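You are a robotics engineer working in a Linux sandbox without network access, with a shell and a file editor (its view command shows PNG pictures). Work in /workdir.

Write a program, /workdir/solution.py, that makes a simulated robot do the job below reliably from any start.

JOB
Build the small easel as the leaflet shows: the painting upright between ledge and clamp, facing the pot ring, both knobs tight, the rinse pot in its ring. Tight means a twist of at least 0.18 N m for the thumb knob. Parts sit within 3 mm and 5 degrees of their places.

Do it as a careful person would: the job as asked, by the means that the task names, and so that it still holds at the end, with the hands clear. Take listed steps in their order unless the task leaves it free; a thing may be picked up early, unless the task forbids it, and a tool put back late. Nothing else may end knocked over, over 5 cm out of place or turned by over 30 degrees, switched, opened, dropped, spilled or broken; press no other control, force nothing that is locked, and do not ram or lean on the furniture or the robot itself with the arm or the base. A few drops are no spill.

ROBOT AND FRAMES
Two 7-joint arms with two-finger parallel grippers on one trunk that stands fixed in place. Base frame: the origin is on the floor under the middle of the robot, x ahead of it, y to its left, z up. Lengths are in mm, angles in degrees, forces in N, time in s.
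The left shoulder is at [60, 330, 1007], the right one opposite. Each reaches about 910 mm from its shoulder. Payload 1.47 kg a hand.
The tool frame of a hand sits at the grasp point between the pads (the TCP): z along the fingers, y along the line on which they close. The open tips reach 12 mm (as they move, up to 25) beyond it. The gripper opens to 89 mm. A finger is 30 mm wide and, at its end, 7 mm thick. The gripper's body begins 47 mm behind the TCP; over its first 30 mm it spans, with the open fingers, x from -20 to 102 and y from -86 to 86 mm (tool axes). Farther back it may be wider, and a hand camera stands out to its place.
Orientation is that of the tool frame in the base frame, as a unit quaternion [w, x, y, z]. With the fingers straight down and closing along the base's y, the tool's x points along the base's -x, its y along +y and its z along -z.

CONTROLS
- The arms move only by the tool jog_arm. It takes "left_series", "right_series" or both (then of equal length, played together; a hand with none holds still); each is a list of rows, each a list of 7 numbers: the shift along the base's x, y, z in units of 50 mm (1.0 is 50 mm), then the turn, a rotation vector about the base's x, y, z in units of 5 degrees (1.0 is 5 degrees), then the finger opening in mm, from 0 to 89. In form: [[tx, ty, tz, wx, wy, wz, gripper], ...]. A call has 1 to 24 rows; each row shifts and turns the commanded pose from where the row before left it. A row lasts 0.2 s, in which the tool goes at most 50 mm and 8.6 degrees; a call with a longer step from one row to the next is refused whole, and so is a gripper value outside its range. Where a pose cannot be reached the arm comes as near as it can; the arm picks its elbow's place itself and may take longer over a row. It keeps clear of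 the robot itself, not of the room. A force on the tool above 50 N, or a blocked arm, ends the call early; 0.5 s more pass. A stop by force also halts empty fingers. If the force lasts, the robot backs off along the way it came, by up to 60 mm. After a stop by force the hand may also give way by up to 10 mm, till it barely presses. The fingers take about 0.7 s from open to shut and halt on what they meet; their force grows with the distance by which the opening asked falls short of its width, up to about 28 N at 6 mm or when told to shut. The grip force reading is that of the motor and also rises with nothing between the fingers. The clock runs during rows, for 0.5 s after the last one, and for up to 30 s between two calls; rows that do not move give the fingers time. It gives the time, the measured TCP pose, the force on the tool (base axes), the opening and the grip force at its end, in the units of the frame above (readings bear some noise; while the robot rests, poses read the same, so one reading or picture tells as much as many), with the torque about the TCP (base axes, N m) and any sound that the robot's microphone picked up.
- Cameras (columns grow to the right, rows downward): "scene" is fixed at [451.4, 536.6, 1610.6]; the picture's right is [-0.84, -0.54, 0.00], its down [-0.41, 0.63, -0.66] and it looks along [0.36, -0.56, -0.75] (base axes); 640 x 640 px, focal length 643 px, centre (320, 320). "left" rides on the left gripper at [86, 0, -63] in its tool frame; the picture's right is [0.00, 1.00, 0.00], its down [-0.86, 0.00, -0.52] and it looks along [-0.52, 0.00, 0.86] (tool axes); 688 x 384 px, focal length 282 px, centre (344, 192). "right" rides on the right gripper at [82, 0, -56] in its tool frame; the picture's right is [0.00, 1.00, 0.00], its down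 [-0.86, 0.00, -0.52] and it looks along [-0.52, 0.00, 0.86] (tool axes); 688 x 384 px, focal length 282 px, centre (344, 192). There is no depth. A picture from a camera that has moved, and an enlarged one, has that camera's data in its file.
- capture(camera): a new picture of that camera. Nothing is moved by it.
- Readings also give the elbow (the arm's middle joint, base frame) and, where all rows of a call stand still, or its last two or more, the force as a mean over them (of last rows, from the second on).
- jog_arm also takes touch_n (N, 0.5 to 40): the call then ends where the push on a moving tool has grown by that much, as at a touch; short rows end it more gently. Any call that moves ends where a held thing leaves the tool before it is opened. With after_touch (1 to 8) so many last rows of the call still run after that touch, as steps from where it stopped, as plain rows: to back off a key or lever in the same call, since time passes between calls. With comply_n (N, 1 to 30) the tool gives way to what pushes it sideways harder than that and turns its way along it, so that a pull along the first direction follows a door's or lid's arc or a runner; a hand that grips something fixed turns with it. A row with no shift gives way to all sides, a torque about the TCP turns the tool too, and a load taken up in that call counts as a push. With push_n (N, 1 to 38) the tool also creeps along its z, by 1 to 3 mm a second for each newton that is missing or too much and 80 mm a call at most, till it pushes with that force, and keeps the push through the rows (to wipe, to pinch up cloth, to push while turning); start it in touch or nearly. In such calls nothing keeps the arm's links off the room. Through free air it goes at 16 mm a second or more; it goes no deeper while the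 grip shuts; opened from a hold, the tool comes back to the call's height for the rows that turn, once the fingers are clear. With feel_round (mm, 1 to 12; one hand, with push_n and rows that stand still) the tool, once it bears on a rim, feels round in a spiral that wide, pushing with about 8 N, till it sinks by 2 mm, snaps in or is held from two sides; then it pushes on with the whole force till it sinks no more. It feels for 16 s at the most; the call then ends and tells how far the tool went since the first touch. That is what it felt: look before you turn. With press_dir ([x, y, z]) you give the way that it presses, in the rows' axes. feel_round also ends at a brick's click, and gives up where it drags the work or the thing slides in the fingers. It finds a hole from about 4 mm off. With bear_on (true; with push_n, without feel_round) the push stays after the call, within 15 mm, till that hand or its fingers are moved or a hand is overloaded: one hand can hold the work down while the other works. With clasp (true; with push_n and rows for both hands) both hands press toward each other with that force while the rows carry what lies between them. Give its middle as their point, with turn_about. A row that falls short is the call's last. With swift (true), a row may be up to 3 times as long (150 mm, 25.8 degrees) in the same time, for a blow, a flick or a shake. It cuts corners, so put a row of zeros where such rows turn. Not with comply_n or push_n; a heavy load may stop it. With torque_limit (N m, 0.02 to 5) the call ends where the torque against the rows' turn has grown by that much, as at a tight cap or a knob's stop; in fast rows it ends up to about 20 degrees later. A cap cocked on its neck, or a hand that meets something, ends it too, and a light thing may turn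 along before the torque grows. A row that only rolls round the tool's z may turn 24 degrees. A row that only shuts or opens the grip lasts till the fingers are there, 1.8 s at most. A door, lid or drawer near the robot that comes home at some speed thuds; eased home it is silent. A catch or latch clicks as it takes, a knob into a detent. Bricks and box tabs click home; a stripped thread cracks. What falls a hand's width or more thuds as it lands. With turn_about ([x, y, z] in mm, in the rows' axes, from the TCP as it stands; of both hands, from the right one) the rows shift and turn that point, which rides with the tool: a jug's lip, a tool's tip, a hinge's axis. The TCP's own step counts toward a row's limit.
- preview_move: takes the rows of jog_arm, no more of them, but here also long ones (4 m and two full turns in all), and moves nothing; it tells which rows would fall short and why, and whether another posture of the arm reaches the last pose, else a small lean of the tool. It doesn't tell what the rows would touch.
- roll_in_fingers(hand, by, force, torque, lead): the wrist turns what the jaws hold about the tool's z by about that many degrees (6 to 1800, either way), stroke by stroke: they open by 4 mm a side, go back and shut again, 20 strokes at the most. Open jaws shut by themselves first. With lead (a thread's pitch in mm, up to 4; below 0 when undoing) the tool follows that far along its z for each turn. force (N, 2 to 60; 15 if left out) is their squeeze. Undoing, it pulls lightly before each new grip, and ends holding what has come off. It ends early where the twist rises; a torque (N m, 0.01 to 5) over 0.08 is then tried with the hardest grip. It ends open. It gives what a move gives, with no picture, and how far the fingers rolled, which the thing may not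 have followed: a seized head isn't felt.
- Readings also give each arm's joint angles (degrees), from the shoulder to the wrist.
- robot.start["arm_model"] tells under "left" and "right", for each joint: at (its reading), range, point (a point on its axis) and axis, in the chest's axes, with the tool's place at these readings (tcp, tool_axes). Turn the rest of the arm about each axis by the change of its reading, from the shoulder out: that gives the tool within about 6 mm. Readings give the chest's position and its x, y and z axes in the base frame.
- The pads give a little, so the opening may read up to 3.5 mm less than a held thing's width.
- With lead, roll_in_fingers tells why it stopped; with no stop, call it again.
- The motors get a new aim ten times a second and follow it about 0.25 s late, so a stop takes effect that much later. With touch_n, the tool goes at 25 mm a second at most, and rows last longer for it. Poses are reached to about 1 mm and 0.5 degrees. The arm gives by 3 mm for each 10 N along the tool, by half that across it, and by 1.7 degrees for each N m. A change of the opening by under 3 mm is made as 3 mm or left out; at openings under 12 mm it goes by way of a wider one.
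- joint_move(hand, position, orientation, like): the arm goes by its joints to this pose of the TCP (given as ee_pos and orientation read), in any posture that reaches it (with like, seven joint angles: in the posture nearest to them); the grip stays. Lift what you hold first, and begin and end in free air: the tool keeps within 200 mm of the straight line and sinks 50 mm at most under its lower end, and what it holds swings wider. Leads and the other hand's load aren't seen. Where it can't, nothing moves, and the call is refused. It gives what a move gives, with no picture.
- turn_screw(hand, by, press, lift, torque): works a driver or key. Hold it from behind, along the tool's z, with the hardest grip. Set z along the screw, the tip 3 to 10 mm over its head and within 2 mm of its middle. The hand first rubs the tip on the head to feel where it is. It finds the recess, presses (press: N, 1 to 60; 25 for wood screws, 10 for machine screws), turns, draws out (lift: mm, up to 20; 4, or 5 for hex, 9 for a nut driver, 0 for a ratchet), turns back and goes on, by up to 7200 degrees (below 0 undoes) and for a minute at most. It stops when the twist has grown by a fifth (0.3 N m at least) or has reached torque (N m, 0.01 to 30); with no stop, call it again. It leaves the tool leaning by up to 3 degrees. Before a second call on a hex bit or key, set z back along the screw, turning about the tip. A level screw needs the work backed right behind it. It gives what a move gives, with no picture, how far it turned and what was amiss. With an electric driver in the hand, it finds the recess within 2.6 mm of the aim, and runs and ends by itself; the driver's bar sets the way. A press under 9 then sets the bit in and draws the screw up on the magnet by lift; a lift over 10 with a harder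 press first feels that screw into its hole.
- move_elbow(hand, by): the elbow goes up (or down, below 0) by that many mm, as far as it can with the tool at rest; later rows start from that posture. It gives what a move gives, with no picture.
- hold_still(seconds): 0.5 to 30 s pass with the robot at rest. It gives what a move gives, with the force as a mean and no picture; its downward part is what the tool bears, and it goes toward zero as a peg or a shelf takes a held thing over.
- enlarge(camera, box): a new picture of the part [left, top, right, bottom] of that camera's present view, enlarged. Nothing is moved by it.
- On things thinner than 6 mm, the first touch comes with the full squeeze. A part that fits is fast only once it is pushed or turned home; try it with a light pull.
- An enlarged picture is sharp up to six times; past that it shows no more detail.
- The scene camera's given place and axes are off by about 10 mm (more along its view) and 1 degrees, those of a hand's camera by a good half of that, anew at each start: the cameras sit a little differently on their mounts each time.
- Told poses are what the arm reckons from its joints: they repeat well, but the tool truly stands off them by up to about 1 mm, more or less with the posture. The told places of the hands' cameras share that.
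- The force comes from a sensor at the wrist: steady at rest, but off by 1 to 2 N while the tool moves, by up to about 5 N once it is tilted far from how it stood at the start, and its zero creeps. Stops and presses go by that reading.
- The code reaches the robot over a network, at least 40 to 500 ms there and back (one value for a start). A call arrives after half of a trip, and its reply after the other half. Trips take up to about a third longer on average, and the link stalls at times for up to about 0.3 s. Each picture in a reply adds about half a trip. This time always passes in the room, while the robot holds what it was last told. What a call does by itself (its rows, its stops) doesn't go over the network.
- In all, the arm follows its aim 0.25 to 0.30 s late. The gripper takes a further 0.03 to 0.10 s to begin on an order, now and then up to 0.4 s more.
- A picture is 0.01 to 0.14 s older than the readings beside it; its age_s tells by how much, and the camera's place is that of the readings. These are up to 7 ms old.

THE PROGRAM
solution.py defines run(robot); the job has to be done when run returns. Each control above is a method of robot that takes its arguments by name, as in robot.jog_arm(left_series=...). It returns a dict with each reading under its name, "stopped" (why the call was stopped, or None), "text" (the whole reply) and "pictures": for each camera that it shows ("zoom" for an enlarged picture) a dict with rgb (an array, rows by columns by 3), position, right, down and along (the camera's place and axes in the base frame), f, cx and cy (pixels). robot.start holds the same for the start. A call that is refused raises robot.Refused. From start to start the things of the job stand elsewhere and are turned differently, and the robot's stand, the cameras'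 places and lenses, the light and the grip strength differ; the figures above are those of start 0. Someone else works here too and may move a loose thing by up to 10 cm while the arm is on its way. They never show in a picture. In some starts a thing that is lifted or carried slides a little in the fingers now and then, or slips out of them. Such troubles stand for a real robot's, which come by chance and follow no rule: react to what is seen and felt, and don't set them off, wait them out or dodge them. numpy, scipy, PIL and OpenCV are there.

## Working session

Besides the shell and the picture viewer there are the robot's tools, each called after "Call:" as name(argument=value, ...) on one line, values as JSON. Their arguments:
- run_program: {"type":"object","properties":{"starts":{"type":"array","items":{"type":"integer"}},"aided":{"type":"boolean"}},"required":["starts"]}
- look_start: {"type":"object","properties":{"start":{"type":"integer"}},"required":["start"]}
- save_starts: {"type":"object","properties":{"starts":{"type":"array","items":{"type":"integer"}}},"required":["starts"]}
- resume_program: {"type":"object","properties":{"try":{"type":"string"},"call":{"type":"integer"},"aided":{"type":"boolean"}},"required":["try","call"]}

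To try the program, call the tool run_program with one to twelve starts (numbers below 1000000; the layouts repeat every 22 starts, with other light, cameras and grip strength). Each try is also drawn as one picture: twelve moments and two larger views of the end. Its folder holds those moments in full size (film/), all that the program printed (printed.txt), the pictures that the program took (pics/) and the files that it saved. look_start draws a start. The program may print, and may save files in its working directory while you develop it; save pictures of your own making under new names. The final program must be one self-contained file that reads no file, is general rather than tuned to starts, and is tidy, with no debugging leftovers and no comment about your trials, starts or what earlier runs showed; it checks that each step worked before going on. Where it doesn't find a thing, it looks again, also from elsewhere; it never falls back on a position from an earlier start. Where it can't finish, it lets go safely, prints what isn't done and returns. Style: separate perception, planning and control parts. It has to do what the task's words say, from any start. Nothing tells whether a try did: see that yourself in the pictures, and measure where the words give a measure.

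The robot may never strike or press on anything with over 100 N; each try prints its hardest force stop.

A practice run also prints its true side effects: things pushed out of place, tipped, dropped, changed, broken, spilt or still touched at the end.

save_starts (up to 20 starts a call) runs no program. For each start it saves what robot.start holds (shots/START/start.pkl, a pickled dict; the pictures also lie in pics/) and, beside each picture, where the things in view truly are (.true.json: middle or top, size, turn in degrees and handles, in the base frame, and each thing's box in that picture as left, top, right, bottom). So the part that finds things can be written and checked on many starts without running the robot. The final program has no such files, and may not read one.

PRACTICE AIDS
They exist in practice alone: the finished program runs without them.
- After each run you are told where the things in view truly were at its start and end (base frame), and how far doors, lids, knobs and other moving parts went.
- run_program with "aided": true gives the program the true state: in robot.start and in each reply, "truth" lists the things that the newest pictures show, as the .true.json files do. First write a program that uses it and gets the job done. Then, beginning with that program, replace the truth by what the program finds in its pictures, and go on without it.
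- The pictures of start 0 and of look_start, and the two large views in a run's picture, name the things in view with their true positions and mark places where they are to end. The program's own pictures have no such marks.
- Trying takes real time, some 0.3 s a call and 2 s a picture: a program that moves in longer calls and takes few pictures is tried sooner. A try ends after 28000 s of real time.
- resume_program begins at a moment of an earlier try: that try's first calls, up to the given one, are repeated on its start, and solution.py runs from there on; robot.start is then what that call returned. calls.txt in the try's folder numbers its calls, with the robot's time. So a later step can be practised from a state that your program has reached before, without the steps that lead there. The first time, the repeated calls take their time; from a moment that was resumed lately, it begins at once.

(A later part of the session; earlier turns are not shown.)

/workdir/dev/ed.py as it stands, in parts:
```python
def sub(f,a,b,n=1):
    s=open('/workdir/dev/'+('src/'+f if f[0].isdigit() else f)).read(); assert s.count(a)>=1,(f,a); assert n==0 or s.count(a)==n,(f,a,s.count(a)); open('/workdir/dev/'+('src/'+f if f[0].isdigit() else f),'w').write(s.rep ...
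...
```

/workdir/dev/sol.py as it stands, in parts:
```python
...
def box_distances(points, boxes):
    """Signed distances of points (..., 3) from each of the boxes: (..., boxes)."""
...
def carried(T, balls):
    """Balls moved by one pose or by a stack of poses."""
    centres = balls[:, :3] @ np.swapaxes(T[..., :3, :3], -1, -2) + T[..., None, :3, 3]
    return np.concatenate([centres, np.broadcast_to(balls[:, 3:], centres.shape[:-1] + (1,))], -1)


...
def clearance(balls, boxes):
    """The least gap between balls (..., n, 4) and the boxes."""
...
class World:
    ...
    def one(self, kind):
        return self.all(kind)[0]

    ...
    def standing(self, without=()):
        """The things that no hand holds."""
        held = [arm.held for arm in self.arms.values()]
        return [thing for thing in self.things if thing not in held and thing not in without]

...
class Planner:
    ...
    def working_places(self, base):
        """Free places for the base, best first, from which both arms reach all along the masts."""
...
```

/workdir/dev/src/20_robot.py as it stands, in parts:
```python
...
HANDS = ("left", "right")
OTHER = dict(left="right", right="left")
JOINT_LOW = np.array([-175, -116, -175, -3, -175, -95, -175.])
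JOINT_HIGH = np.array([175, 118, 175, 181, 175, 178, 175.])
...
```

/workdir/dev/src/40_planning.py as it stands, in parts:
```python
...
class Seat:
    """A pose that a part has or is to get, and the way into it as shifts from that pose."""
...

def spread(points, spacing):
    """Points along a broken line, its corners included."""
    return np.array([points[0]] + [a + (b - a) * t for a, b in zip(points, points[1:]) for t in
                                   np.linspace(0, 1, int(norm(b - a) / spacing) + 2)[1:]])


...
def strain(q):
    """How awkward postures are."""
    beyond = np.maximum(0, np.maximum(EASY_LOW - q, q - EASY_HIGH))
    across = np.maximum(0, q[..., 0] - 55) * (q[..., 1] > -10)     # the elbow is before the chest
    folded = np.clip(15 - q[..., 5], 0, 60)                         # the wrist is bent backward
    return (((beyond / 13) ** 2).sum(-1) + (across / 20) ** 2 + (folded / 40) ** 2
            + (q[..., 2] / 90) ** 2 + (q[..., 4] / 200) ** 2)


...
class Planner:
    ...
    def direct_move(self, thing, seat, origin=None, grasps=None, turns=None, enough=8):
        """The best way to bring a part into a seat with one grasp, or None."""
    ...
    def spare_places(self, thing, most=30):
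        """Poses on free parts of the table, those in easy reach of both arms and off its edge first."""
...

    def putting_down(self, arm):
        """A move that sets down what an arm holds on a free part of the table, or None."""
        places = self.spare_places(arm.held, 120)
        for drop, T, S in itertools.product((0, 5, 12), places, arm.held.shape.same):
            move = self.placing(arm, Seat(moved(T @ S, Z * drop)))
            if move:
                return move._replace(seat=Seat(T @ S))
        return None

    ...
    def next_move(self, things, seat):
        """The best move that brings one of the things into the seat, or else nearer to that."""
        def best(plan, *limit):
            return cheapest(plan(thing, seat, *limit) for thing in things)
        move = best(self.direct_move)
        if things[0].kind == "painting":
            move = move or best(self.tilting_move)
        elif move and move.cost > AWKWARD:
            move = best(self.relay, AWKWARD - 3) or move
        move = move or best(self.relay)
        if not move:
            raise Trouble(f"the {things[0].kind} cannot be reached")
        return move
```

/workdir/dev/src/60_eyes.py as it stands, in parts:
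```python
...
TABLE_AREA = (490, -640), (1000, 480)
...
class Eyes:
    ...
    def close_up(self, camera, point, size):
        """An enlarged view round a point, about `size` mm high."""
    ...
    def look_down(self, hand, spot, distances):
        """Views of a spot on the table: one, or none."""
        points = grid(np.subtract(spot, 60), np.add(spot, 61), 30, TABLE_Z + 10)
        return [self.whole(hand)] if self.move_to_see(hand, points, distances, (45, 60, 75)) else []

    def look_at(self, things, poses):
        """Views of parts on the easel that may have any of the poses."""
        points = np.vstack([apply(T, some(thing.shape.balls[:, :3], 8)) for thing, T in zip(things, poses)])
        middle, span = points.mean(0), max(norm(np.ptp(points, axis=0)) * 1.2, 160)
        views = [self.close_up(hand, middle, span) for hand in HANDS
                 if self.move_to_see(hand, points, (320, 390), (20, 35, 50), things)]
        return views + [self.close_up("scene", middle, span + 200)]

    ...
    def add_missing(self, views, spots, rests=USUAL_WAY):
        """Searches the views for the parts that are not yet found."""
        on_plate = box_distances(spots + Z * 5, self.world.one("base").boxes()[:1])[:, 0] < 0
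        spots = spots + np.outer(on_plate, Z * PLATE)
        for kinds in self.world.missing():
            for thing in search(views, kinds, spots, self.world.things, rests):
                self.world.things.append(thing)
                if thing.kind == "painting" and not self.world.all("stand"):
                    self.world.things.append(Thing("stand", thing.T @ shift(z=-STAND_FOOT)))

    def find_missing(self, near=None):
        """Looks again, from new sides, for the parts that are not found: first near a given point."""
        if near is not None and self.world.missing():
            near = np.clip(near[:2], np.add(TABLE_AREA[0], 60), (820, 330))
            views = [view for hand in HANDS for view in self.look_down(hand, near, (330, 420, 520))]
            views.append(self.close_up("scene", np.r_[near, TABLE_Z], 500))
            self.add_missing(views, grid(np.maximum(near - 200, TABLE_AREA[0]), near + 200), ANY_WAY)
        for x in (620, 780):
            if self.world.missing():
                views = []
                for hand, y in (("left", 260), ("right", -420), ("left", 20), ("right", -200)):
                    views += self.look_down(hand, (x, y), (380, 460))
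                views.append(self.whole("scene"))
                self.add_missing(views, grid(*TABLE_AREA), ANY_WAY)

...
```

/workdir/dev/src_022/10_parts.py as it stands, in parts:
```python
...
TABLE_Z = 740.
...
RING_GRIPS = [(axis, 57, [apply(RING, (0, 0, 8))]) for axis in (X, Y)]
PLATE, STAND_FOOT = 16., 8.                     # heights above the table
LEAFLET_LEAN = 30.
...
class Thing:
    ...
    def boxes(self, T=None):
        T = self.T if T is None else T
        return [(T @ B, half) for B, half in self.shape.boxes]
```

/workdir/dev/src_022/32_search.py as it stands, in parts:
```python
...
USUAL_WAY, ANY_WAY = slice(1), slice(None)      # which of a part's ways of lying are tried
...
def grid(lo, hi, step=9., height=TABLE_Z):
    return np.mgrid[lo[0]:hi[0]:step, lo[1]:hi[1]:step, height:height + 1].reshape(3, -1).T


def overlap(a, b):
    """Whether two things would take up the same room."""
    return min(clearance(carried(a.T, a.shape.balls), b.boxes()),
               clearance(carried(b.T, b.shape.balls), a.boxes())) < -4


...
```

```bash
cd /workdir/dev; cat src/70_job.py; cat o_drop.py; cat dbg.py
```

```text
# ======================================================================================
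# The job
# ======================================================================================
STEPS = [("mast", 0), ("mast", 1), ("spacer", 0), ("spacer", 1), ("ledge", 0), ("painting", 0),
         ("clamp", 0), ("rail", 0), ("knob", 0), ("knob", 1), ("pot", 0)]
KNOB_TORQUE = .27       # N m
KNOB_TRAVEL = 1800      # a knob turns at least this far down its stud
HOME = 4.5              # a part that touches down within this height of its seat is in it
ATTEMPTS = 8


class Job:
    """Builds the easel step by step, checks each step, and tries again where one goes wrong."""

    def __init__(self, robot):
        self.control = Control(robot)
        self.world, self.planner = self.control.world, self.control.planner
        self.eyes = Eyes(self.control)
        self.tight = set()      # the numbers of the knobs that are

    def pick(self, move):
        """Takes hold of a part on the table; gives the pose to lift it to."""
        arm, thing, control = move.arm, move.thing, self.control
        opening = move.hook or move.grasp.width + OPEN_TO_PICK
        control.go(arm, move.pick.postures[0], self.planner.route_balls(arm, move.pick))
        control.grip(arm, opening)
        planned = thing.T
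        self.eyes.before_pick(arm, thing)
        if max(apart(planned @ move.grasp.T, thing.T @ move.grasp.T)) > 9:
            raise Trouble(f"the {thing.kind} lies elsewhere")
        above, *down, grasp, _, lifted = thing.T @ inv(planned) @ move.pick.poses
        descent = down[:3] if move.hook else [down[0], grasp]
        control.glide(arm, *descent, touch_n=8)
        there = apart(arm.T, descent[-1])[0] < 4 and self.eyes.between_fingers(arm, thing)
        if there and move.hook:
            control.glide(arm, *down[3:], grasp, pace=4)
            thing.T = grasp @ inv(move.grasp.T)
        if not (there and control.close_on(arm, thing, move.grasp)):
            self.planner.missed.append(grasp)
            control.grip(arm, opening)
            if there and move.hook:     # lets the painting settle back with its stand
                control.glide(arm, *down[:1:-1], pace=4)
                thing.T = planned
            control.glide(arm, above, pace=8)
            raise Trouble(f"the {thing.kind} could not be gripped")
        return lifted

    def lower(self, arm, seat, touch=6., pace=20.):
        """Lowers a held part toward its seat till it touches; gives how high above it that is."""
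        self.control.glide(arm, moved(seat.T @ inv(arm.in_hand), -8 * seat.up), pace=pace, touch_n=touch)
        middle = arm.held.shape.middle
        return (apply(arm.held.T, middle) - apply(seat.T, middle)) @ seat.up

    def withdraw(self, move):
        """Opens the hand and takes it away from a seat."""
        arm, opening = move.arm, OPEN_TO_PICK if move.seat.on_table else OPEN_TO_LEAVE
        self.control.release(arm, move.grasp.width + opening)
        self.control.glide(arm, moved(arm.T, move.place.out), pace=12)

    def put_down(self, move):
        """Sets a held part on the table."""
        arm = move.arm
        self.control.go(arm, move.place.postures[0], self.planner.route_balls(arm, move.place))
        self.control.glide(arm, moved(move.seat.T @ inv(arm.in_hand), Z * 30), pace=10)
        self.lower(arm, move.seat)
        self.withdraw(move)
        move.thing.T = move.seat.T

    def empty_hand(self, arm):
        """Sets what a hand holds on a free part of the table."""
        move = self.planner.putting_down(arm)
        if not move:
            raise Trouble(f"no room to put the {arm.held.kind} down")
        self.put_down(move)

    def place_base(self):
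        """Sets the base where both arms reach all along the masts; tells whether it is there."""
        base = self.world.one("base")
        moves = (self.planner.direct_move(base, Seat(T), enough=30)
                 for T in self.planner.working_places(base)[:40:8])
        carry = next(filter(None, moves), None)
        move = carry or self.planner.towing(base)
        if not move:
            raise Trouble("the base cannot be reached")
        lifted = self.pick(move)
        if carry:
            self.control.glide(move.arm, lifted, pace=8)
            self.put_down(move)
        else:
            self.control.glide(move.arm, move.place.poses[-3], pace=5)
            self.withdraw(move)
        base.T, base.place = flat(base.T), 0
        views = [self.eyes.whole(move.arm.name), self.eyes.whole("scene")]
        if not (self.eyes.relocate(base, views, 30) or self.eyes.relocate(base, views, 130)):
            raise Trouble("the base is not where it was set down")
        return carry and max(apart(base.T, move.seat.T)) < 12

    def line_up(self, arm, seat_now):
        """Brings a held part exactly over its seat, which may have shifted; gives that seat."""
        for _ in range(3):
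            self.eyes.before_placing(arm, entry_of(arm.held, seat_now()))
            seat = seat_now()
            above = moved(seat.T @ inv(arm.in_hand), seat.way[0])
            change = max(apart(arm.T, above))
            if change > 25:
                raise Trouble(f"the {arm.held.kind} is far from where it should be")
            self.control.glide(arm, above, pace=6)
            if change < 3.5:
                break
        return seat

    def feel_for_stud(self, arm, seat):
        """Sets a knob on its stud here and there till the stud enters it; tells whether it did."""
        def height_at(spot):
            aim = Seat(seat.T @ shift(*spot), seat.way)
            self.control.glide(arm, moved(arm.T, seat.up * 4),
                               moved(aim.T @ inv(arm.in_hand), seat.way[-1]), pace=4)
            return self.lower(arm, aim, touch=4, pace=1.5)
        on_tip = height_at(X * 3.5)
        spots = grid((-2.5, -2.5), (2.6, 2.6), .25, 0)
        chance = np.exp(-(spots ** 2).sum(1) / 2)
        for _ in range(12):
            if height_at(spots[chance.argmax()]) < on_tip - 1.5:
                return True
            landed = apply(inv(seat.T), arm.held.T[:3, 3]) * [1, 1, 0]
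            chance *= 1 - .8 * np.exp(-(norm(spots - landed, axis=1) / .7) ** 4)
        return False

    def work_down(self, arm, seat, height):
        """Rocks and presses a part that binds on its way; drawing it back would lift its guide."""
        in_hand, middle = arm.in_hand, pose(apply(arm.in_hand, arm.held.shape.middle))
        for rock in (0, 3, -3, 6, -6):
            if height > HOME:
                arm.in_hand = middle @ turn(Y, rock) @ inv(middle) @ in_hand
                self.control.glide(arm, moved(seat.T @ inv(arm.in_hand), seat.up * height), pace=3)
                height = self.lower(arm, seat, 12)

    def insert(self, arm, seat_now):
        """Lines a held part up with its seat and lowers it home."""
        kind, control = arm.held.kind, self.control
        for attempt in range(4):
            seat = self.line_up(arm, seat_now)
            way = [moved(seat.T @ inv(arm.in_hand), v) for v in seat.way]
            control.glide(arm, way[-1], pace=6)
            if kind == "knob":
                if self.feel_for_stud(arm, seat):
                    return None
            else:
                height, entered = self.lower(arm, seat), max(seat.guided, HOME)
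                if height > entered and attempt > 1 and kind != "painting":
                    control.rows(arm, [np.zeros(7)] * 8, push_n=8, feel_round=4,
                                 press_dir=(-seat.up).tolist())
                    height = self.lower(arm, seat)
                if height <= entered:
                    return self.work_down(arm, seat, height)
            control.glide(arm, moved(arm.T, seat.up * 4), *way[::-1], pace=8)
        raise Trouble(f"the {kind} does not go into its place")

    def tighten(self, arm, travel):
        """Screws a knob down; tells whether the twist rose, and not before it had turned that far."""
        arm.held = None
        for _ in range(6):
            reply = self.control.call("roll_in_fingers", hand=arm.name, by=1080, lead=1, torque=KNOB_TORQUE)
            travel -= reply["fingers rolled"]
            if reply["stopped"] and ("twist" not in reply["stopped"] or travel <= 0):
                return "twist" in reply["stopped"]
        return False

    def leave(self, move, number, travel=0):
        """Finishes a part that is down in its seat, lets go of it and looks how it sits."""
        arm, thing = move.arm, move.thing
        if thing.kind == "knob" and self.tighten(arm, travel):
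            self.tight.add(number)
        self.withdraw(move)
        thing.T, thing.place = seat_for(self.world, thing.kind, number).T, number
        if not self.eyes.after_placing(arm, thing):
            self.world.things.remove(thing)
            raise Trouble(f"the {thing.kind} is not seen in its place")

    def bring(self, kind, number):
        """Brings a part into its seat, or nearer to that."""
        world, control = self.world, self.control
        seat, move = seat_for(world, kind, number), None
        for arm in world.arms.values():
            if arm.held:    # a painting is safer in the hand than on its edge
                move = self.planner.placing(arm, seat) if kind == "painting" else None
                move or self.empty_hand(arm)
        loose = [thing for thing in world.all(kind) if not thing.mounted]
        if not loose:
            raise Trouble(f"no {kind} is to be seen")
        move = move or self.planner.next_move(loose, seat)
        arm = move.arm
        if not move.seat.on_table:
            lookout = self.planner.watching(move)
            control.go(world.arms[OTHER[arm.name]], REST if lookout is None else lookout)
        if move.pick:
            control.glide(arm, self.pick(move), pace=10)
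        if move.seat.on_table:
            return self.put_down(move)
        control.go(arm, move.place.postures[0], self.planner.route_balls(arm, move.place))
        self.insert(arm, lambda: seat_for(world, kind, number).turned(inv(seat.T) @ move.seat.T))
        return self.leave(move, number, KNOB_TRAVEL)

    def adjust(self, thing):
        """Takes hold of a mounted part again and sets it right, if a hand can get at it."""
        number, control = thing.place, self.control
        move = self.planner.adjusting(thing, seat_for(self.world, thing.kind, number))
        if not move:
            return
        arm, lookout = move.arm, self.planner.watching(move)
        control.go(self.world.arms[OTHER[arm.name]], REST if lookout is None else lookout)
        control.grip(arm, move.grasp.width + OPEN_TO_LEAVE)
        control.go(arm, move.pick.postures[-1], self.planner.route_balls(arm, move.pick))
        control.glide(arm, thing.T @ move.grasp.T, touch_n=8)
        if not control.close_on(arm, thing, move.grasp):
            self.withdraw(move)
            self.world.things.remove(thing)
            raise Trouble(f"the {thing.kind} could not be gripped again")
        if thing.kind != "knob":
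            control.glide(arm, moved(arm.T, move.seat.way[0]), pace=3)
            control.glide(arm, moved(move.seat.T @ inv(arm.in_hand), move.seat.way[0]), pace=5, touch_n=10)
            self.lower(arm, move.seat)
        self.leave(move, number)

    def offset(self, thing):
        """How a mounted part's middle is shifted and turned from its seat, in the seat's axes."""
        seat, middle = seat_for(self.world, thing.kind, thing.place), pose(thing.shape.middle)
        return step_between(np.eye(4), inv(seat.T @ middle) @ thing.T @ middle)

    def is_home(self, thing):
        """Whether a mounted part is all the way down and, if it is a knob, tight."""
        return self.offset(thing)[2] < HOME and (thing.kind != "knob" or thing.place in self.tight)

    def is_right(self, kind, number):
        """Whether a step's part sits as the job asks."""
        thing = self.world.seated(kind, number)
        if not (thing and self.is_home(thing)):
            return False
        off = self.offset(thing)
        return norm(off[:3]) < 3 and norm(off[3:5 if thing.shape.round else 6]) < 5

    def nudge(self, seat, spot, way, slants, beyond, touch):
        """Pushes gently with shut fingers; spot and way are given in a seat's axes."""
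        control, way = self.control, seat.T[:3, :3] @ unit(way)
        found = self.planner.nudging(apply(seat.T, spot), way, slants)
        if found:
            arm, route = found
            before, on = route.poses
            control.grip(arm, 0)
            control.go(arm, route.postures[0], self.planner.route_balls(arm, route, 0))
            control.glide(arm, moved(on, -8 * way), pace=10)
            control.glide(arm, moved(on, beyond * way), pace=1, touch_n=touch)
            control.glide(arm, moved(arm.T, -4 * way), pace=1)
            control.glide(arm, before, pace=10)

    def square_up(self):
        """Pushes the painting to the middle and back on the masts, and levels the clamp on it."""
        painting, clamp = self.world.seated("painting", 0), self.world.seated("clamp", 0)

        def faults():
            aside = self.offset(painting)[0]
            return np.sign(aside) * (abs(aside) > 1.7), clamp and abs(self.offset(clamp)[3]) > 3.2
        for attempt in range(4):
            if not (painting and any(faults())):
                break
            self.eyes.inspect([painting] + [clamp] * bool(clamp))
            (side, tipped), seat = faults(), seat_for(self.world, "painting", 0)
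            if side and attempt < 2:
                self.nudge(seat, (side * 90, 0, 60), -side * X, (40, 55, 70), attempt * .7, 6)
            elif tipped and attempt < 3:
                self.nudge(seat, (0, -7, 100), Y, (25, 40, 55), 2.5, 2.5)
                self.nudge(seat_for(self.world, "clamp", 0), (0, -31.7, 20), Y - Z, (0,), 3, 4)
        return True

    def look_over(self):
        """Looks at the whole easel, and forgets the parts that are not in their places."""
        parts = [thing for thing in self.world.things if thing.mounted and thing.kind != "base"]
        for thing in self.eyes.inspect(parts):
            self.world.things.remove(thing)
        return True

    def mount(self, kind, number):
        """Does one step of the leaflet, or a part of it; tells whether the next step can follow."""
        thing = self.world.seated(kind, number)
        if not thing:
            self.bring(kind, number)
        elif not self.is_home(thing):
            self.adjust(thing)
        thing = self.world.seated(kind, number)
        return thing and self.is_home(thing)

    def recover(self, kind=None, number=None):
        """After a trouble: gets the hands clear, and finds the parts that were lost."""
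        near = None
        for arm in self.world.arms.values():
            thing = arm.held
            if arm.lost_hold():
                self.control.release(arm, arm.held_gap + OPEN_TO_LEAVE)
                if thing.kind == "base":
                    thing.T, thing.place = flat(thing.T), 0
                else:
                    near = thing.middle
                    self.world.things.remove(thing)
            away = self.planner.escape(arm)
            if away is not None:
                self.control.glide(arm, moved(arm.T, away), touch_n=10)
            if arm.held and arm.held.kind == "base":
                self.empty_hand(arm)
                thing.place = 0
        if any(kind in kinds for kinds in self.world.missing()) and not self.world.seated(kind, number):
            self.tight.discard(number if kind == "knob" else None)
            self.eyes.find_on_easel(kind, number)
        self.eyes.find_missing(near)

    def persist(self, step, *arguments):
        """Repeats a step till it is done; tells whether it was."""
        troubled = False
        for _ in range(ATTEMPTS):
            try:
                if troubled:
                    self.recover(*arguments)
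                troubled = False
                if step(*arguments):
                    return True
            except (Trouble, ValueError, LookupError) as trouble:
                print("Trouble:", trouble)
                troubled = True
        return False

    def build(self):
        """Does the steps in their order, then checks them all; gives those that are not done."""
        if not self.persist(self.place_base):
            return STEPS
        for k, step in enumerate(STEPS):
            if not self.persist(self.mount, *step):
                return STEPS[k:]
            self.persist(self.square_up)
        self.persist(self.look_over)
        for step in STEPS:
            self.persist(self.mount, *step)
        self.persist(self.square_up)
        return [step for step in STEPS if not self.is_right(*step)]

    def clear_hands(self):
        """Sets down whatever the hands still hold and takes them away from the work."""
        for arm in self.world.arms.values():
            if arm.held:
                self.empty_hand(arm)
        for arm in self.world.arms.values():
            self.control.go(arm, REST)
        return True

    def run(self):
        try:
            self.eyes.survey()
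            left = self.build()
        except Trouble as trouble:
            print("Trouble:", trouble)
            left = STEPS
        clear = self.persist(self.clear_hands)
        if left or not clear:
            print("Not done:", ", ".join([kind for kind, _ in left] + ["hands clear"] * (not clear)))
        else:
            print("The easel is built.")


def run(robot):
    Job(robot).run()
# practice only: lets go of chosen parts in mid-carry, to try the recovery
def main(j):
    R,c,W=j.control.robot,j.control,j.world
    rng=np.random.default_rng(int(abs(sum(R.start['right_ee_pos'])*10)))
    todo=list(rng.choice(['base','mast','spacer','ledge','clamp','rail','knob','pot'],5,replace=False)); R.say('#> drops',todo)
    swing=c.swing
    def drop_swing(arm,q):
        if arm.held and arm.held.kind in todo and rng.random()<.65:
            mid=arm.q+(q-arm.q)*rng.uniform(.2,.9); p=apply(arm.forward(mid)[0]@arm.in_hand,arm.held.shape.middle)
            if p[0]>W.table_edge+60:
                todo.remove(arm.held.kind); swing(arm,mid); R.say('#> DROP',arm.held.kind,p)
                for g in(min(89,arm.held_gap+20),0): R.jog_arm(**{arm.name+'_series':[[0]*6+[g]]})
        return swing(arm,q)
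    c.swing=drop_swing
    fm=j.eyes.find_missing
    def find_missing(near=None):
        m=W.missing(); old=list(W.things); fm(near)
        if m:
            for t in W.things:
                if t not in old: R.say('#> found',versus(R,t),'rest',t.shape.rest_like(t.T))
            r=R.capture(camera='scene'); R.say('#> truth',*['%s %s tilt %s;'%(t['name'],t['centre'],t.get('tilt')) for t in flat_truth(r['truth']) if any(KIND.get(t['name']) in k for k in m)])
    j.eyes.find_missing=find_missing
    j.run()
OPT['main']=main


# ---------------- dev wrapper ----------------
import pickle, os, time, traceback, builtins
np.set_printoptions(precision=1, suppress=True, linewidth=200)
KIND={'easel base':'base','easel mast':'mast','spacer block':'spacer','canvas ledge':'ledge','balloon painting':'painting','canvas clamp':'clamp','head rail':'rail','rinse pot':'pot','thumb knob':'knob','canvas stand':'stand'}
OPT={}
def flat_truth(tr):
    if isinstance(tr,dict):
        if 'things' in tr: return tr['things']
        return [t for v in tr.values() for t in flat_truth(v)]
    return list(tr or [])
class Rec:
    def __init__(s,robot,n=0):
        s.r=robot; s.start=robot.start; s.Refused=robot.Refused; s.n=n; s.log=open('log.txt','w'); s.f=open('rec.pkl','wb'); s.truth=[]; s.t=0
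        s.keep('start',{},robot.start)
    def keep(s,name,k,r):
        d={a:b for a,b in r.items() if a!='pictures'}; d['pictures']={c:{a:(b if a!='rgb' else np.shape(b)) for a,b in p.items()} for c,p in (r.get('pictures') or {}).items()}
        pickle.dump(('call',s.n,name,k,d),s.f); s.f.flush()
        if r.get('pictures') and r.get('truth'):
            new=flat_truth(r['truth']); s.truth=[(s.n,t) for t in new]+[(n,t) for n,t in s.truth if n>s.n-3]
    def say(s,*a): builtins.print(*a,file=s.log); s.log.flush()
    def __getattr__(s,name):
        def call(**k):
            if name=='roll_in_fingers' and OPT.get('skip_roll'): return {'stopped':'skipped twist','text':'','fingers rolled':2200}
            try: r=getattr(s.r,name)(**k)
            except s.Refused as e: s.say('  REFUSED',name,np.array(k.get('like',0)),np.array(k.get('position',0)),str(e)[:200]); raise
            s.n+=1; s.keep(name,k,r); s.t=r.get('time',s.t)
            h=k.get('hand') or ('left' if 'left_series' in k else 'right')
            a={a:(b if not a.endswith('series') else (len(b),np.round(np.sum(b,0)*[50,50,50,5,5,5,1/len(b)],1).tolist())) for a,b in k.items() if a not in('like','orientation','position','press_dir')}
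            if name in('capture','enlarge'): s.say(' ',s.n,name,k['camera']); return r
            extra=[l[:260] for l in r['text'].split('\n') if not l.startswith(('left_','right_','time','chest','stopped')) and 'joints allow' not in l and l.strip()][:4]
            s.say(' ',s.n,name[:5],h[0],*[b if x.endswith('series') else f'{x}={b}' for x,b in a.items() if x!='hand'],np.array(k['like']).round() if 'like' in k else '','dq%.0f'%np.abs(np.array(k['like'])-r[h+'_joint angles']).max() if 'like' in k else '','t=%.0f'%s.t,'p',r.get(h+'_ee_pos'),'F',r.get(h+'_wrist_force'),'g',r.get(h+'_finger_gap'),('STOP '+r['stopped'][:110]) if r['stopped'] else '',extra or '')
            return r
        return call
def state_of(j):
    w=j.world
    return dict(arms={h:{k:(v if k!='held' else None) for k,v in a.__dict__.items()} for h,a in w.arms.items()},things=[(t.kind,t.T.copy(),t.place) for t in w.things],
        held={h:(w.things.index(a.held) if a.held in w.things else None) for h,a in w.arms.items()},world={k:v for k,v in w.__dict__.items() if k not in('arms','things')},gaps=dict(j.control.asked_gap),tight=set(j.tight),used=j.eyes.used,
        first={c:{**p,'rgb':np.shape(p['rgb'])} for c,p in j.eyes.first_pictures.items()})
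def job_from(st,robot):
    w=World({}); w.__dict__.update(st['world'])
    for h,d in st['arms'].items():
        a=Arm.__new__(Arm); a.__dict__.update(d); w.arms[h]=a
    for k,T,p in st['things']:
        t=Thing(k,T.copy()); t.place=p; w.things.append(t)
    for h,i in st['held'].items(): w.arms[h].held=None if i is None else w.things[i]
    c=Control.__new__(Control); c.robot=robot; c.world=w; c.planner=Planner(w); c.asked_gap=dict(st['gaps'])
    e=Eyes.__new__(Eyes); e.control,e.world,e.planner,e.used=c,w,c.planner,st['used']; e.first_pictures={k:{**p,'rgb':np.zeros(p['rgb'],np.uint8)} for k,p in st['first'].items()}
    j=Job.__new__(Job); j.control,j.world,j.planner,j.eyes=c,w,c.planner,e; j.tight=set(st.get('tight',()))
    return j
def versus(R,t):
    ts=[x for n,x in R.truth if KIND.get(x['name'])==t.kind]
    if not ts: return '%s %s'%(t.kind,t.middle)
    x=min(ts,key=lambda x:norm(np.array(x['centre'])-t.middle)); k=2 if t.kind=='mast' and abs(t.T[2,2])<.5 else 0
    return '%s %s err %s yaw %.1f/%s tilt %.1f/%s'%(t.kind,t.middle,t.middle-x['centre'],yaw_of(t.T[:,k])-90*(k==2),x['yaw'],np.degrees(np.arccos(min(1,abs(t.T[2,2])))),x.get('tilt'))
def instrument(j,R):
    global print, fit
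    def print(*a): builtins.print(*a); R.say('!!',*a,traceback.format_exc() if isinstance(a[-1],Exception) and not isinstance(a[-1],Trouble) else '')
    plain=fit; last=[]
    def fit(views,models,*a,**k):
        plain(views,models,*a,**k); last[:]=models
    def enc(a):
        return ('things',[j.world.things.index(x) for x in a]) if isinstance(a,list) else ('arm',a.name) if isinstance(a,Arm) else ('thing',j.world.things.index(a)) if isinstance(a,Thing) and a in j.world.things else ('val',a)
    def wrap(obj,name,after=None,snap=True):
        f=getattr(obj,name)
        def g(*a,**k):
            if snap: pickle.dump(('state',R.n,name,[enc(x) for x in a],state_of(j)),R.f); R.f.flush()
            t=time.process_time()
            if name in('mount','place_base','recover','find_missing','adjust'): R.say('==',name,*[x for x in a],'call',R.n,'t=%.0f'%R.t)
            r=f(*a,**k)
            if after: R.say('#',name,after(r,*a),'cpu %.1f'%(time.process_time()-t))
            return r
        setattr(obj,name,g)
    sup=lambda: ' '.join('%s:%.2f/%d'%(m.thing.kind[:3],m.support,m.seen) for m in last)
    W=j.world
    offs=lambda: ' '.join('%s%s'%(t.kind[:3],j.offset(t)) for t in W.things if t.mounted and t.kind in('painting','clamp'))
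    tr=lambda: ' '.join(versus(R,t) for t in W.things if t.mounted and t.kind in('painting','clamp'))
    wrap(j.eyes,'survey',lambda r:'edge %s '%W.table_edge+' '.join('%s %s'%(c,step_between(np.eye(4),E)) for c,E in W.lens_errors.items())+''.join('\n#    %s'%versus(R,t) for t in W.things))
    wrap(j.eyes,'find_missing',lambda r,*a:W.missing())
    wrap(j.eyes,'before_pick',lambda r,arm,t:versus(R,t))
    wrap(j.eyes,'before_placing',lambda r,arm,p:versus(R,arm.held)+' | '+sup())
    wrap(j.eyes,'after_placing',lambda r,arm,t:'%s %s | %s | %d %s'%(r,versus(R,t),sup(),0,offs()))
    wrap(j.eyes,'between_fingers',lambda r,arm,t:'%s %s'%(r,sup()))
    wrap(j.eyes,'find_on_easel',lambda r,k,n:'%s %s %s'%(k,n,W.seated(k,n) and versus(R,W.seated(k,n))))
    wrap(j.eyes,'inspect',lambda r,a:'%s | %s | %s\n#    %s'%([t.kind for t in r],sup(),offs(),tr()))
    wrap(j,'nudge',lambda r,*a:a[1:],False); wrap(j,'work_down',lambda r,*a:a[2],False)
    wrap(j.eyes,'find_stud',lambda r,t,v:versus(R,t),False)
    wrap(j,'adjust',lambda r,t:t.kind); wrap(j,'feel_for_stud',lambda r,*a:r,False); wrap(j,'tighten',lambda r,*a:r,False)
    wrap(j,'mount'); wrap(j,'place_base',lambda r:'%s %s'%(r,versus(R,W.one('base')))); wrap(j,'recover')
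    wrap(j,'lower',lambda r,arm,seat,*a:'height %.1f lateral %s'%(r,apply(inv(seat.T),arm.held.T[:3,3])[:2]),False)
    wrap(j.planner,'next_move',lambda m,*a:'%s %s cost %.1f table %s hook %s toolz %s -> %s'%(m.arm.name,m.thing.middle,m.cost,m.seat.on_table,m.hook,m.pick.poses[0][:3,2].round(2).tolist(),m.place.poses[0][:3,2].round(2).tolist()),False)
def run(robot):
    if 'resume' in OPT:
        n,st=pickle.load(open(OPT['resume'],'rb')); R=Rec(robot,n); j=job_from(st,R); j.control.note(robot.start); j.eyes.survey=lambda: None
    else: R=Rec(robot); j=Job(R)
    instrument(j,R)
    try: (OPT.get('main') or Job.run)(j)
    except Exception:
        R.say(traceback.format_exc()); builtins.print(traceback.format_exc()[-500:])
    import resource; R.say('END t=%.0f cpu %.0f mem %d'%(R.t,time.process_time(),resource.getrusage(0).ru_maxrss//1024))
```

```bash
cd /workdir/dev; cp -r src src_023; cat ed.py; cat f2.py; cat rp.py; sed -n 1,200p fake.py
```

```text
def sub(f,a,b,n=1):
    s=open('/workdir/dev/'+('src/'+f if f[0].isdigit() else f)).read(); assert s.count(a)>=1,(f,a); assert n==0 or s.count(a)==n,(f,a,s.count(a)); open('/workdir/dev/'+('src/'+f if f[0].isdigit() else f),'w').write(s.replace(a,b))
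def between(f,a,b,new):
    p='/workdir/dev/'+('src/'+f if f[0].isdigit() else f); s=open(p).read(); i=s.index(a); k=s.index(b,i) if b else len(s); open(p,'w').write(s[:i]+new+s[k:])
# job logic on the kinematic fake, vision stubbed
import sys; from fake import *
import traceback,os
class Eyes0:
    def __init__(s,c,n): s.world=c.world; s.n=n
    def survey(s):
        s.world.things=world_of(s.n).things+[Thing('leaflet',shift(865,200,740)@turn(Z,-90))]; s.world.unseen=[]; s.world.one('base').place=0
    def inspect(s,t): return []
    def __getattr__(s,k): return lambda *a,**kw: True
def main(n):
    f=Fake(n); f.roll_in_fingers=lambda **k: f.reply(stopped='twist',**{'fingers rolled':2200}); j=Job(f); j.feel_for_stud=lambda arm,seat: j.lower(arm,seat)<5; j.work_down=lambda *a:None; j.eyes=Eyes0(j.control,n); out=[]
    co=j.control.close_on; rel=j.control.release
    def close_on(arm,thing,grasp): f.width[arm.name]=grasp.width; return co(arm,thing,grasp)
    def release(arm,gap): f.width[arm.name]=0; return rel(arm,gap)
    j.control.close_on=close_on; j.control.release=release
    pk=j.pick
    def pick(m):
        out.append('%s%s%s:%s%.0f'%(m.thing.kind[:3],'>' if m.seat.on_table else '','^%.0f'%np.degrees(np.arccos(unit(m.pick.poses[-1][:3,3]-m.pick.poses[-3][:3,3])[2])) if m.hook else '',m.arm.name[0],m.cost)); return pk(m)
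    rl=j.planner.relay
    def relay(thing,seat,*lim):
        t=time.time(); m=rl(thing,seat,*lim); out.append('[relay %s %.0fs]'%(thing.kind,time.time()-t))
        if not m and not lim:
            P=j.planner; print('NO RELAY',n,thing.kind,thing.middle,j.world.one('base').T[:2,3],yaw_of(j.world.one('base').T[:,0]),{a.name:(len(P.options(a,thing,Seat(thing.T),P.grasps(thing))),len(P.options(a,thing,seat,P.grasps(thing)))) for a in j.world.arms.values()}); raise KeyError
        return m
    j.planner.relay=relay
    wy=j.planner.way
    def way(arm,goal):
        t=time.time(); r=wy(arm,goal)
        if r is None:
            print('NOWAY',n,arm.name,arm.held and arm.held.kind,arm.q,goal,arm.T[:3,3],arm.T[:3,2],arm.forward(goal)[0][:3,3],j.planner.room(arm,np.array([arm.q,goal])),'%.0fs'%(time.time()-t))
            pickle.dump((j.world,arm.name,goal),open(f'/tmp/noway{n}.pkl','wb'))
        return r
    j.planner.way=way
    lv=j.leave
    def leave(m,number,travel=0):
        if m.thing.kind=='knob': out.append('J7=%.0f'%(m.arm.q[6]*m.arm.sense))
        lv(m,number,travel)
        if 'adj' in os.environ: out.append('adj+' if j.planner.adjusting(m.thing,seat_for(j.world,m.thing.kind,number)) else 'ADJ-')
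    j.leave=leave
    nd=j.planner.nudging
    def nudging(*a):
        r=nd(*a); out.append('n:%s%.1f'%(r[0].name[0],r[1].cost) if r else 'NUDGE-'); return r
    j.planner.nudging=nudging
    def all_nudges():
        s=seat_for(j.world,'painting',0)
        for side in(1,-1): j.nudge(s,(side*90,0,60),-side*X,(40,55,70),0,6)
        j.nudge(s,(0,-7,100),Y,(25,40,55),2.5,2.5); j.nudge(seat_for(j.world,'clamp',0),(0,-31.7,20),Y-Z,(0,),3,4); return True
    j.look_over=all_nudges
    j.pick=pick; t=time.time()
    try: j.run()
    except KeyError: pass
    except Exception: print(traceback.format_exc()[-900:])
    print(n,j.world.one('base').T[:2,3],round(yaw_of(j.world.one('base').T[:,0])),*out,'calls',f.n,'sim %.0f real %.0f'%(f.t,time.time()-t),flush=True)
for n in map(int,sys.argv[1:]): main(n)
# replay of recorded tries
import sys,glob,pickle,numpy as np,cv2,time
sys.path.insert(0,'/workdir/dev')
exec(open('/workdir/dev/sol.py').read()+open('/workdir/dev/dbg.py').read())
def load(run):
    d=glob.glob(f'/workdir/runs/{run}')[0]; f=open(d+'/rec.pkl','rb'); calls={}; states=[]
    while True:
        try: x=pickle.load(f)
        except Exception: break
        if x[0]=='call': calls[x[1]]=x[2:]
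        else: states.append(x[1:])
    files=sorted(glob.glob(d+'/pics/*.png')); later=[p for p in files if not p.split('/')[-1].startswith('000')]
    need=[(n,c) for n in sorted(calls) if n>min(calls) for c in calls[n][2]['pictures']]
    later=later[-len(need):] if len(later)>len(need) and min(calls)>0 else later
    paths=dict(zip(need,later)); paths.update({(0,c):f'{d}/pics/000_{c}.png' for c in('scene','left','right')})
    return calls,states,paths
class Replay:
    class Refused(Exception): pass
    def __init__(s,rec,n): s.calls,_,s.paths=rec; s.n=n; s.truth=[]; s.start=s.reply(n) if n==0 else s.calls[n][2]
    def reply(s,n):
        r=dict(s.calls[n][2]); r['pictures']={c:{**p,'rgb':cv2.imread(s.paths[n,c])[...,::-1]} for c,p in r['pictures'].items()}
        if r['pictures'] and r.get('truth'): s.truth=[(n,t) for t in flat_truth(r['truth'])]+[(k,t) for k,t in s.truth if k>n-3]
        return r
    def __getattr__(s,name):
        def call(**k):
            s.n+=1; assert s.calls[s.n][0]==name,(s.n,s.calls[s.n][0],name); return s.reply(s.n)
        return call
def at(rec,name,n):
    """job, robot and arguments at the entry of a recorded method"""
    n,_,args,st=min((x for x in rec[1] if x[1]==name),key=lambda x:abs(x[0]-n))
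    R=Replay(rec,n); j=job_from(pickle.loads(pickle.dumps(st)),R)
    return j,R,[j.world.arms[v] if k=='arm' else j.world.things[v] if k=='thing' else [j.world.things[i] for i in v] if k=='things' else v for k,v in args]
def spy(j):
    views=[]; w,c=j.eyes.whole,j.eyes.close_up
    def keep(f):
        def g(*a):
            v=f(*a)
            if v not in views: views.append(v)
            return v
        return g
    j.eyes.whole,j.eyes.close_up=keep(w),keep(c); return views
def draw(v,things,scale=1):
    im=cv2.resize(v.rgb.astype(np.uint8),None,fx=scale,fy=scale,interpolation=cv2.INTER_CUBIC)
    for t in things:
        scr=[b for o in things if o is not t for b in solids_of(o.shape,o.T)]
        seen=in_sight(v,t.shape,t.T,scr)
        for u in v.project(outline(t.shape.edges[seen],t.T,v.T[:3,3])[0])[0]:
            u=(u+.5)*scale; cv2.circle(im,(int(u[0]),int(u[1])),1,(0,255,0),-1)
    return im
def montage(ims,n,path,size=None):
    if size: ims=[cv2.resize(i,(int(i.shape[1]*size/i.shape[0]),size),interpolation=cv2.INTER_AREA) for i in ims]
    rows=[np.hstack([np.pad(i,((0,max(x.shape[0] for x in ims[k:k+n])-i.shape[0]),(0,0),(0,0))) for i in ims[k:k+n]]) for k in range(0,len(ims),n)]
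    W=max(r.shape[1] for r in rows); cv2.imwrite(path,np.vstack([np.pad(r,((0,0),(0,W-r.shape[1]),(0,0))) for r in rows])[...,::-1])
def pics(rec,ns,path='/tmp/a.png',n=3,size=384): montage([cv2.imread(p)[...,::-1] for (k,c),p in rec[2].items() if k in ns],n,path,size)
def save_state(rec,name,n,path='/workdir/dev/st.pkl'):
    n,_,args,st=min((x for x in rec[1] if x[1]==name),key=lambda x:abs(x[0]-n)); pickle.dump((n,st),open(path,'wb')); return n
# kinematic stand-in for the robot, for offline checks of plans
from off import *
class Fake:
    class Refused(Exception): pass
    def __init__(s,n):
        s.start=pickle.load(open(f'/workdir/shots/{n}/start.pkl','rb')); s.w=world_of(n); s.t=0; s.n=0
        s.gap={h:89. for h in HANDS}; s.start['truth']=truth(n); s.width={h:0 for h in HANDS}
    def reply(s,**k):
        r=dict(stopped=None,text='',time=s.t,pictures=s.start['pictures'],truth=s.start['truth']); s.n+=1
        for h,a in s.w.arms.items():
            T=a.forward(a.q)[0]; x,y,z,w=Rotation.from_matrix(T[:3,:3]).as_quat()
            r.update({h+'_ee_pos':T[:3,3],h+'_orientation':[w,x,y,z],h+'_joint angles':a.q.copy(),h+'_finger_gap':max(s.gap[h],s.width[h]),h+'_wrist_force':[0,0,0],h+'_ft_torque':[0,0,0]})
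        r.update(k); return r
    def joint_move(s,hand,position,orientation,like):
        a=s.w.arms[hand]; s.t+=1.2+np.abs(a.q-like).max()/70; a.q=np.array(like); return s.reply()
    def jog_arm(s,left_series=None,right_series=None,**k):
        for h,rows in(('left',left_series),('right',right_series)):
            a=s.w.arms[h]
            for r in rows or []:
                T=a.forward(a.q)[0]; G=pose(T[:3,3]+np.array(r[:3])*50,twist(np.r_[0,0,0,np.array(r[3:6])*5])[:3,:3]@T[:3,:3])
                q,ok=a.follow(a.q[None],G); a.q=q[0]; s.gap[h]=r[6]; s.t+=max(.2,norm(r[:3])*2 if 'touch_n' in k else 0)
                if not ok[0]: print('jog falls short',h,a.q)
        s.t+=.6; return s.reply()
    def capture(s,camera): return s.reply()
    def hold_still(s,seconds): s.t+=seconds; return s.reply()
```

```bash
cd /workdir; ls runs; du -sh runs; df -h /workdir | tail -1
```

```text
002_start0
003_start3
004_start0
005_start0
006_start0
007_start0
007_start16
007_start18
008_start0
008_start1
008_start2
008_start3
009_start10
009_start11
009_start12
009_start13
009_start14
009_start15
009_start4
009_start5
009_start6
009_start7
009_start8
009_start9
010_start6
011_start6
012_start6
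013_start12
013_start6
014_start0
014_start1
014_start13
014_start7
015_start0
016_start0
017_start0
018_start1
018_start12
018_start3
018_start5
019_start12
020_start12
021_start20
021_start21
021_start23
021_start25
022_start26
022_start37
022_start42
022_start43
023_start22
023_start27
023_start28
023_start33
1.8G	runs
/dev/vda        252G  3.4G   78G   5% /
```

```bash
cd /workdir/dev; export OMP_NUM_THREADS=1 OPENBLAS_NUM_THREADS=1; cat > /tmp/e.py <<'EOF'
from ed import *
sub('40_planning.py','''    folded = np.clip(15 - q[..., 5], 0, 60)                         # the wrist is bent backward
    return (((beyond / 13) ** 2).sum(-1) + (across / 20) ** 2 + (folded / 40) ** 2''','''    folded = np.maximum(0, 15 - q[..., 5])                          # the wrist is bent backward
    return (((beyond / 13) ** 2).sum(-1) + (across / 20) ** 2 + (folded / 25) ** 2''')
sub('20_robot.py','JOINT_LOW = np.array([-175, -116, -175, -3, -175, -95, -175.])','JOINT_LOW = np.array([-175, -116, -175, -3, -175, -42, -175.])')
sub('40_planning.py','''    def putting_down(self, arm):''','''    def clearing(self, thing):
        """A move that takes a close neighbour of a part to a free place, or None."""
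        balls = carried(thing.T, thing.shape.balls)
        for other in self.world.standing(without=[thing]):
            if (not other.mounted and other.kind not in ("painting", "stand", "leaflet")
                    and clearance(balls, other.boxes()) < 25):
                move = first_of(self.direct_move(other, Seat(T), enough=3) for T in self.spare_places(other))
                if move:
                    return move
        return None

    def putting_down(self, arm):''')
sub('40_planning.py','''        move = move or best(self.relay)
''','''        move = move or best(self.relay) or first_of(map(self.clearing, things))
''')
sub('40_planning.py','''def spread(points, spacing):''','''def first_of(moves):
    return next(filter(None, moves), None)


def spread(points, spacing):''')
sub('70_job.py','''        moves = (self.planner.direct_move(base, Seat(T), enough=30)
                 for T in self.planner.working_places(base)[:40:8])
        carry = next(filter(None, moves), None)
''','''        carry = first_of(self.planner.direct_move(base, Seat(T), enough=30)
                         for T in self.planner.working_places(base)[:40:8])
''')
sub('60_eyes.py','''        on_plate = box_distances(spots + Z * 5, self.world.one("base").boxes()[:1])[:, 0] < 0
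        spots = spots + np.outer(on_plate, Z * PLATE)
        for kinds''','''        spots = onto_plates(spots, self.world.things)
        for kinds''')
sub('32_search.py','''def overlap(a, b):''','''def onto_plates(spots, things):
    """The spots on the table, with those under a flat thing raised onto it."""
    spots = spots.copy()
    for B, half in (thing.boxes()[0] for thing in things if thing.kind in ("base", "ledge", "clamp")):
        top = B[2, 3] + np.abs(B[2, :3]) @ half
        if top < TABLE_Z + 25:
            spots[box_distances(spots + Z * 10, [(B, half)])[:, 0] < 0, 2] = top
    return spots


def overlap(a, b):''')
sub('10_parts.py','PLATE, STAND_FOOT = 16., 8.                     # heights above the table','STAND_FOOT = 8.         # the painting stands this high above the table')
sub('60_eyes.py','''            near = np.clip(near[:2], np.add(TABLE_AREA[0], 60), (820, 330))
            views = [view for hand in HANDS for view in self.look_down(hand, near, (330, 420, 520))]
            views.append(self.close_up("scene", np.r_[near, TABLE_Z], 500))
            self.add_missing(views, grid(np.maximum(near - 200, TABLE_AREA[0]), near + 200), ANY_WAY)
''','''            spots = grid(np.maximum(near[:2] - 200, TABLE_AREA[0]), np.maximum(near[:2], TABLE_AREA[0]) + 200)
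            self.add_missing(self.look_about(near), spots, ANY_WAY)
''')
sub('60_eyes.py','''    def look_at(self, things, poses):''','''    def look_about(self, point):
        """Views of the table under a point, from both hands and from the scene camera."""
        spot = np.clip(point[:2], np.add(TABLE_AREA[0], 60), (820, 330))
        views = [view for hand in HANDS for view in self.look_down(hand, spot, (330, 420, 520))]
        return views + [self.close_up("scene", np.r_[spot, TABLE_Z], 500)]

    def look_at(self, things, poses):''')
EOF
PYTHONPATH=. python3 /tmp/e.py; grep -n PLATE src/*; grep -E "^(#|!!|==|END|  REF)" ../runs/023_start22/log.txt | cut -c1-200 | sed -n 14,50p
```

```text
#    mast [709.1  83.2 748.3] err [0.1 0.2 0.3] yaw -94.5/-94.0 tilt 90.0/90
#    spacer [592.9 213.2 752.9] err [ 0.9  0.2 -0.1] yaw 85.4/-94.0 tilt 0.1/0
#    knob [717.4 223.9 748.8] err [ 1.4 -0.1 -0.2] yaw -6.4/-81.0 tilt 0.0/0
#    spacer [527.6 209.  752.9] err [ 0.6 -0.  -0.1] yaw 2.7/-88.0 tilt 0.0/0
#    knob [646.4 235.7 748.9] err [ 1.4  0.7 -0.1] yaw -13.5/-103.0 tilt 0.0/0 cpu 51.4
== place_base call 24 t=34
# before_pick base [722.6 -96.1 769.2] err [ 1.6 -0.1  0.2] yaw -83.4/-83.0 tilt 0.1/0 cpu 1.1
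# between_fingers True bas:0.98/199 cpu 0.0
#> DROP base [ 695.  -110.7  868.6]
!! Trouble: the base slipped out of the left hand 
== recover call 37 t=88
== find_missing None call 38 t=90
# find_missing [] cpu 0.0
== place_base call 38 t=90
!! Trouble: the base is not where it was 
== recover call 43 t=97
== find_missing None call 43 t=97
# find_missing [] cpu 0.0
== place_base call 43 t=97
!! Trouble: the base is not where it was 
== recover call 46 t=100
== find_missing None call 46 t=100
# find_missing [] cpu 0.0
== place_base call 46 t=100
!! Trouble: the base is not where it was 
== recover call 49 t=104
== find_missing None call 49 t=104
# find_missing [] cpu 0.0
== place_base call 49 t=104
!! Trouble: the base is not where it was 
== recover call 52 t=108
== find_missing None call 52 t=108
# find_missing [] cpu 0.0
== place_base call 52 t=108
!! Trouble: the base is not where it was 
== recover call 55 t=112
== find_missing None call 55 t=112
```

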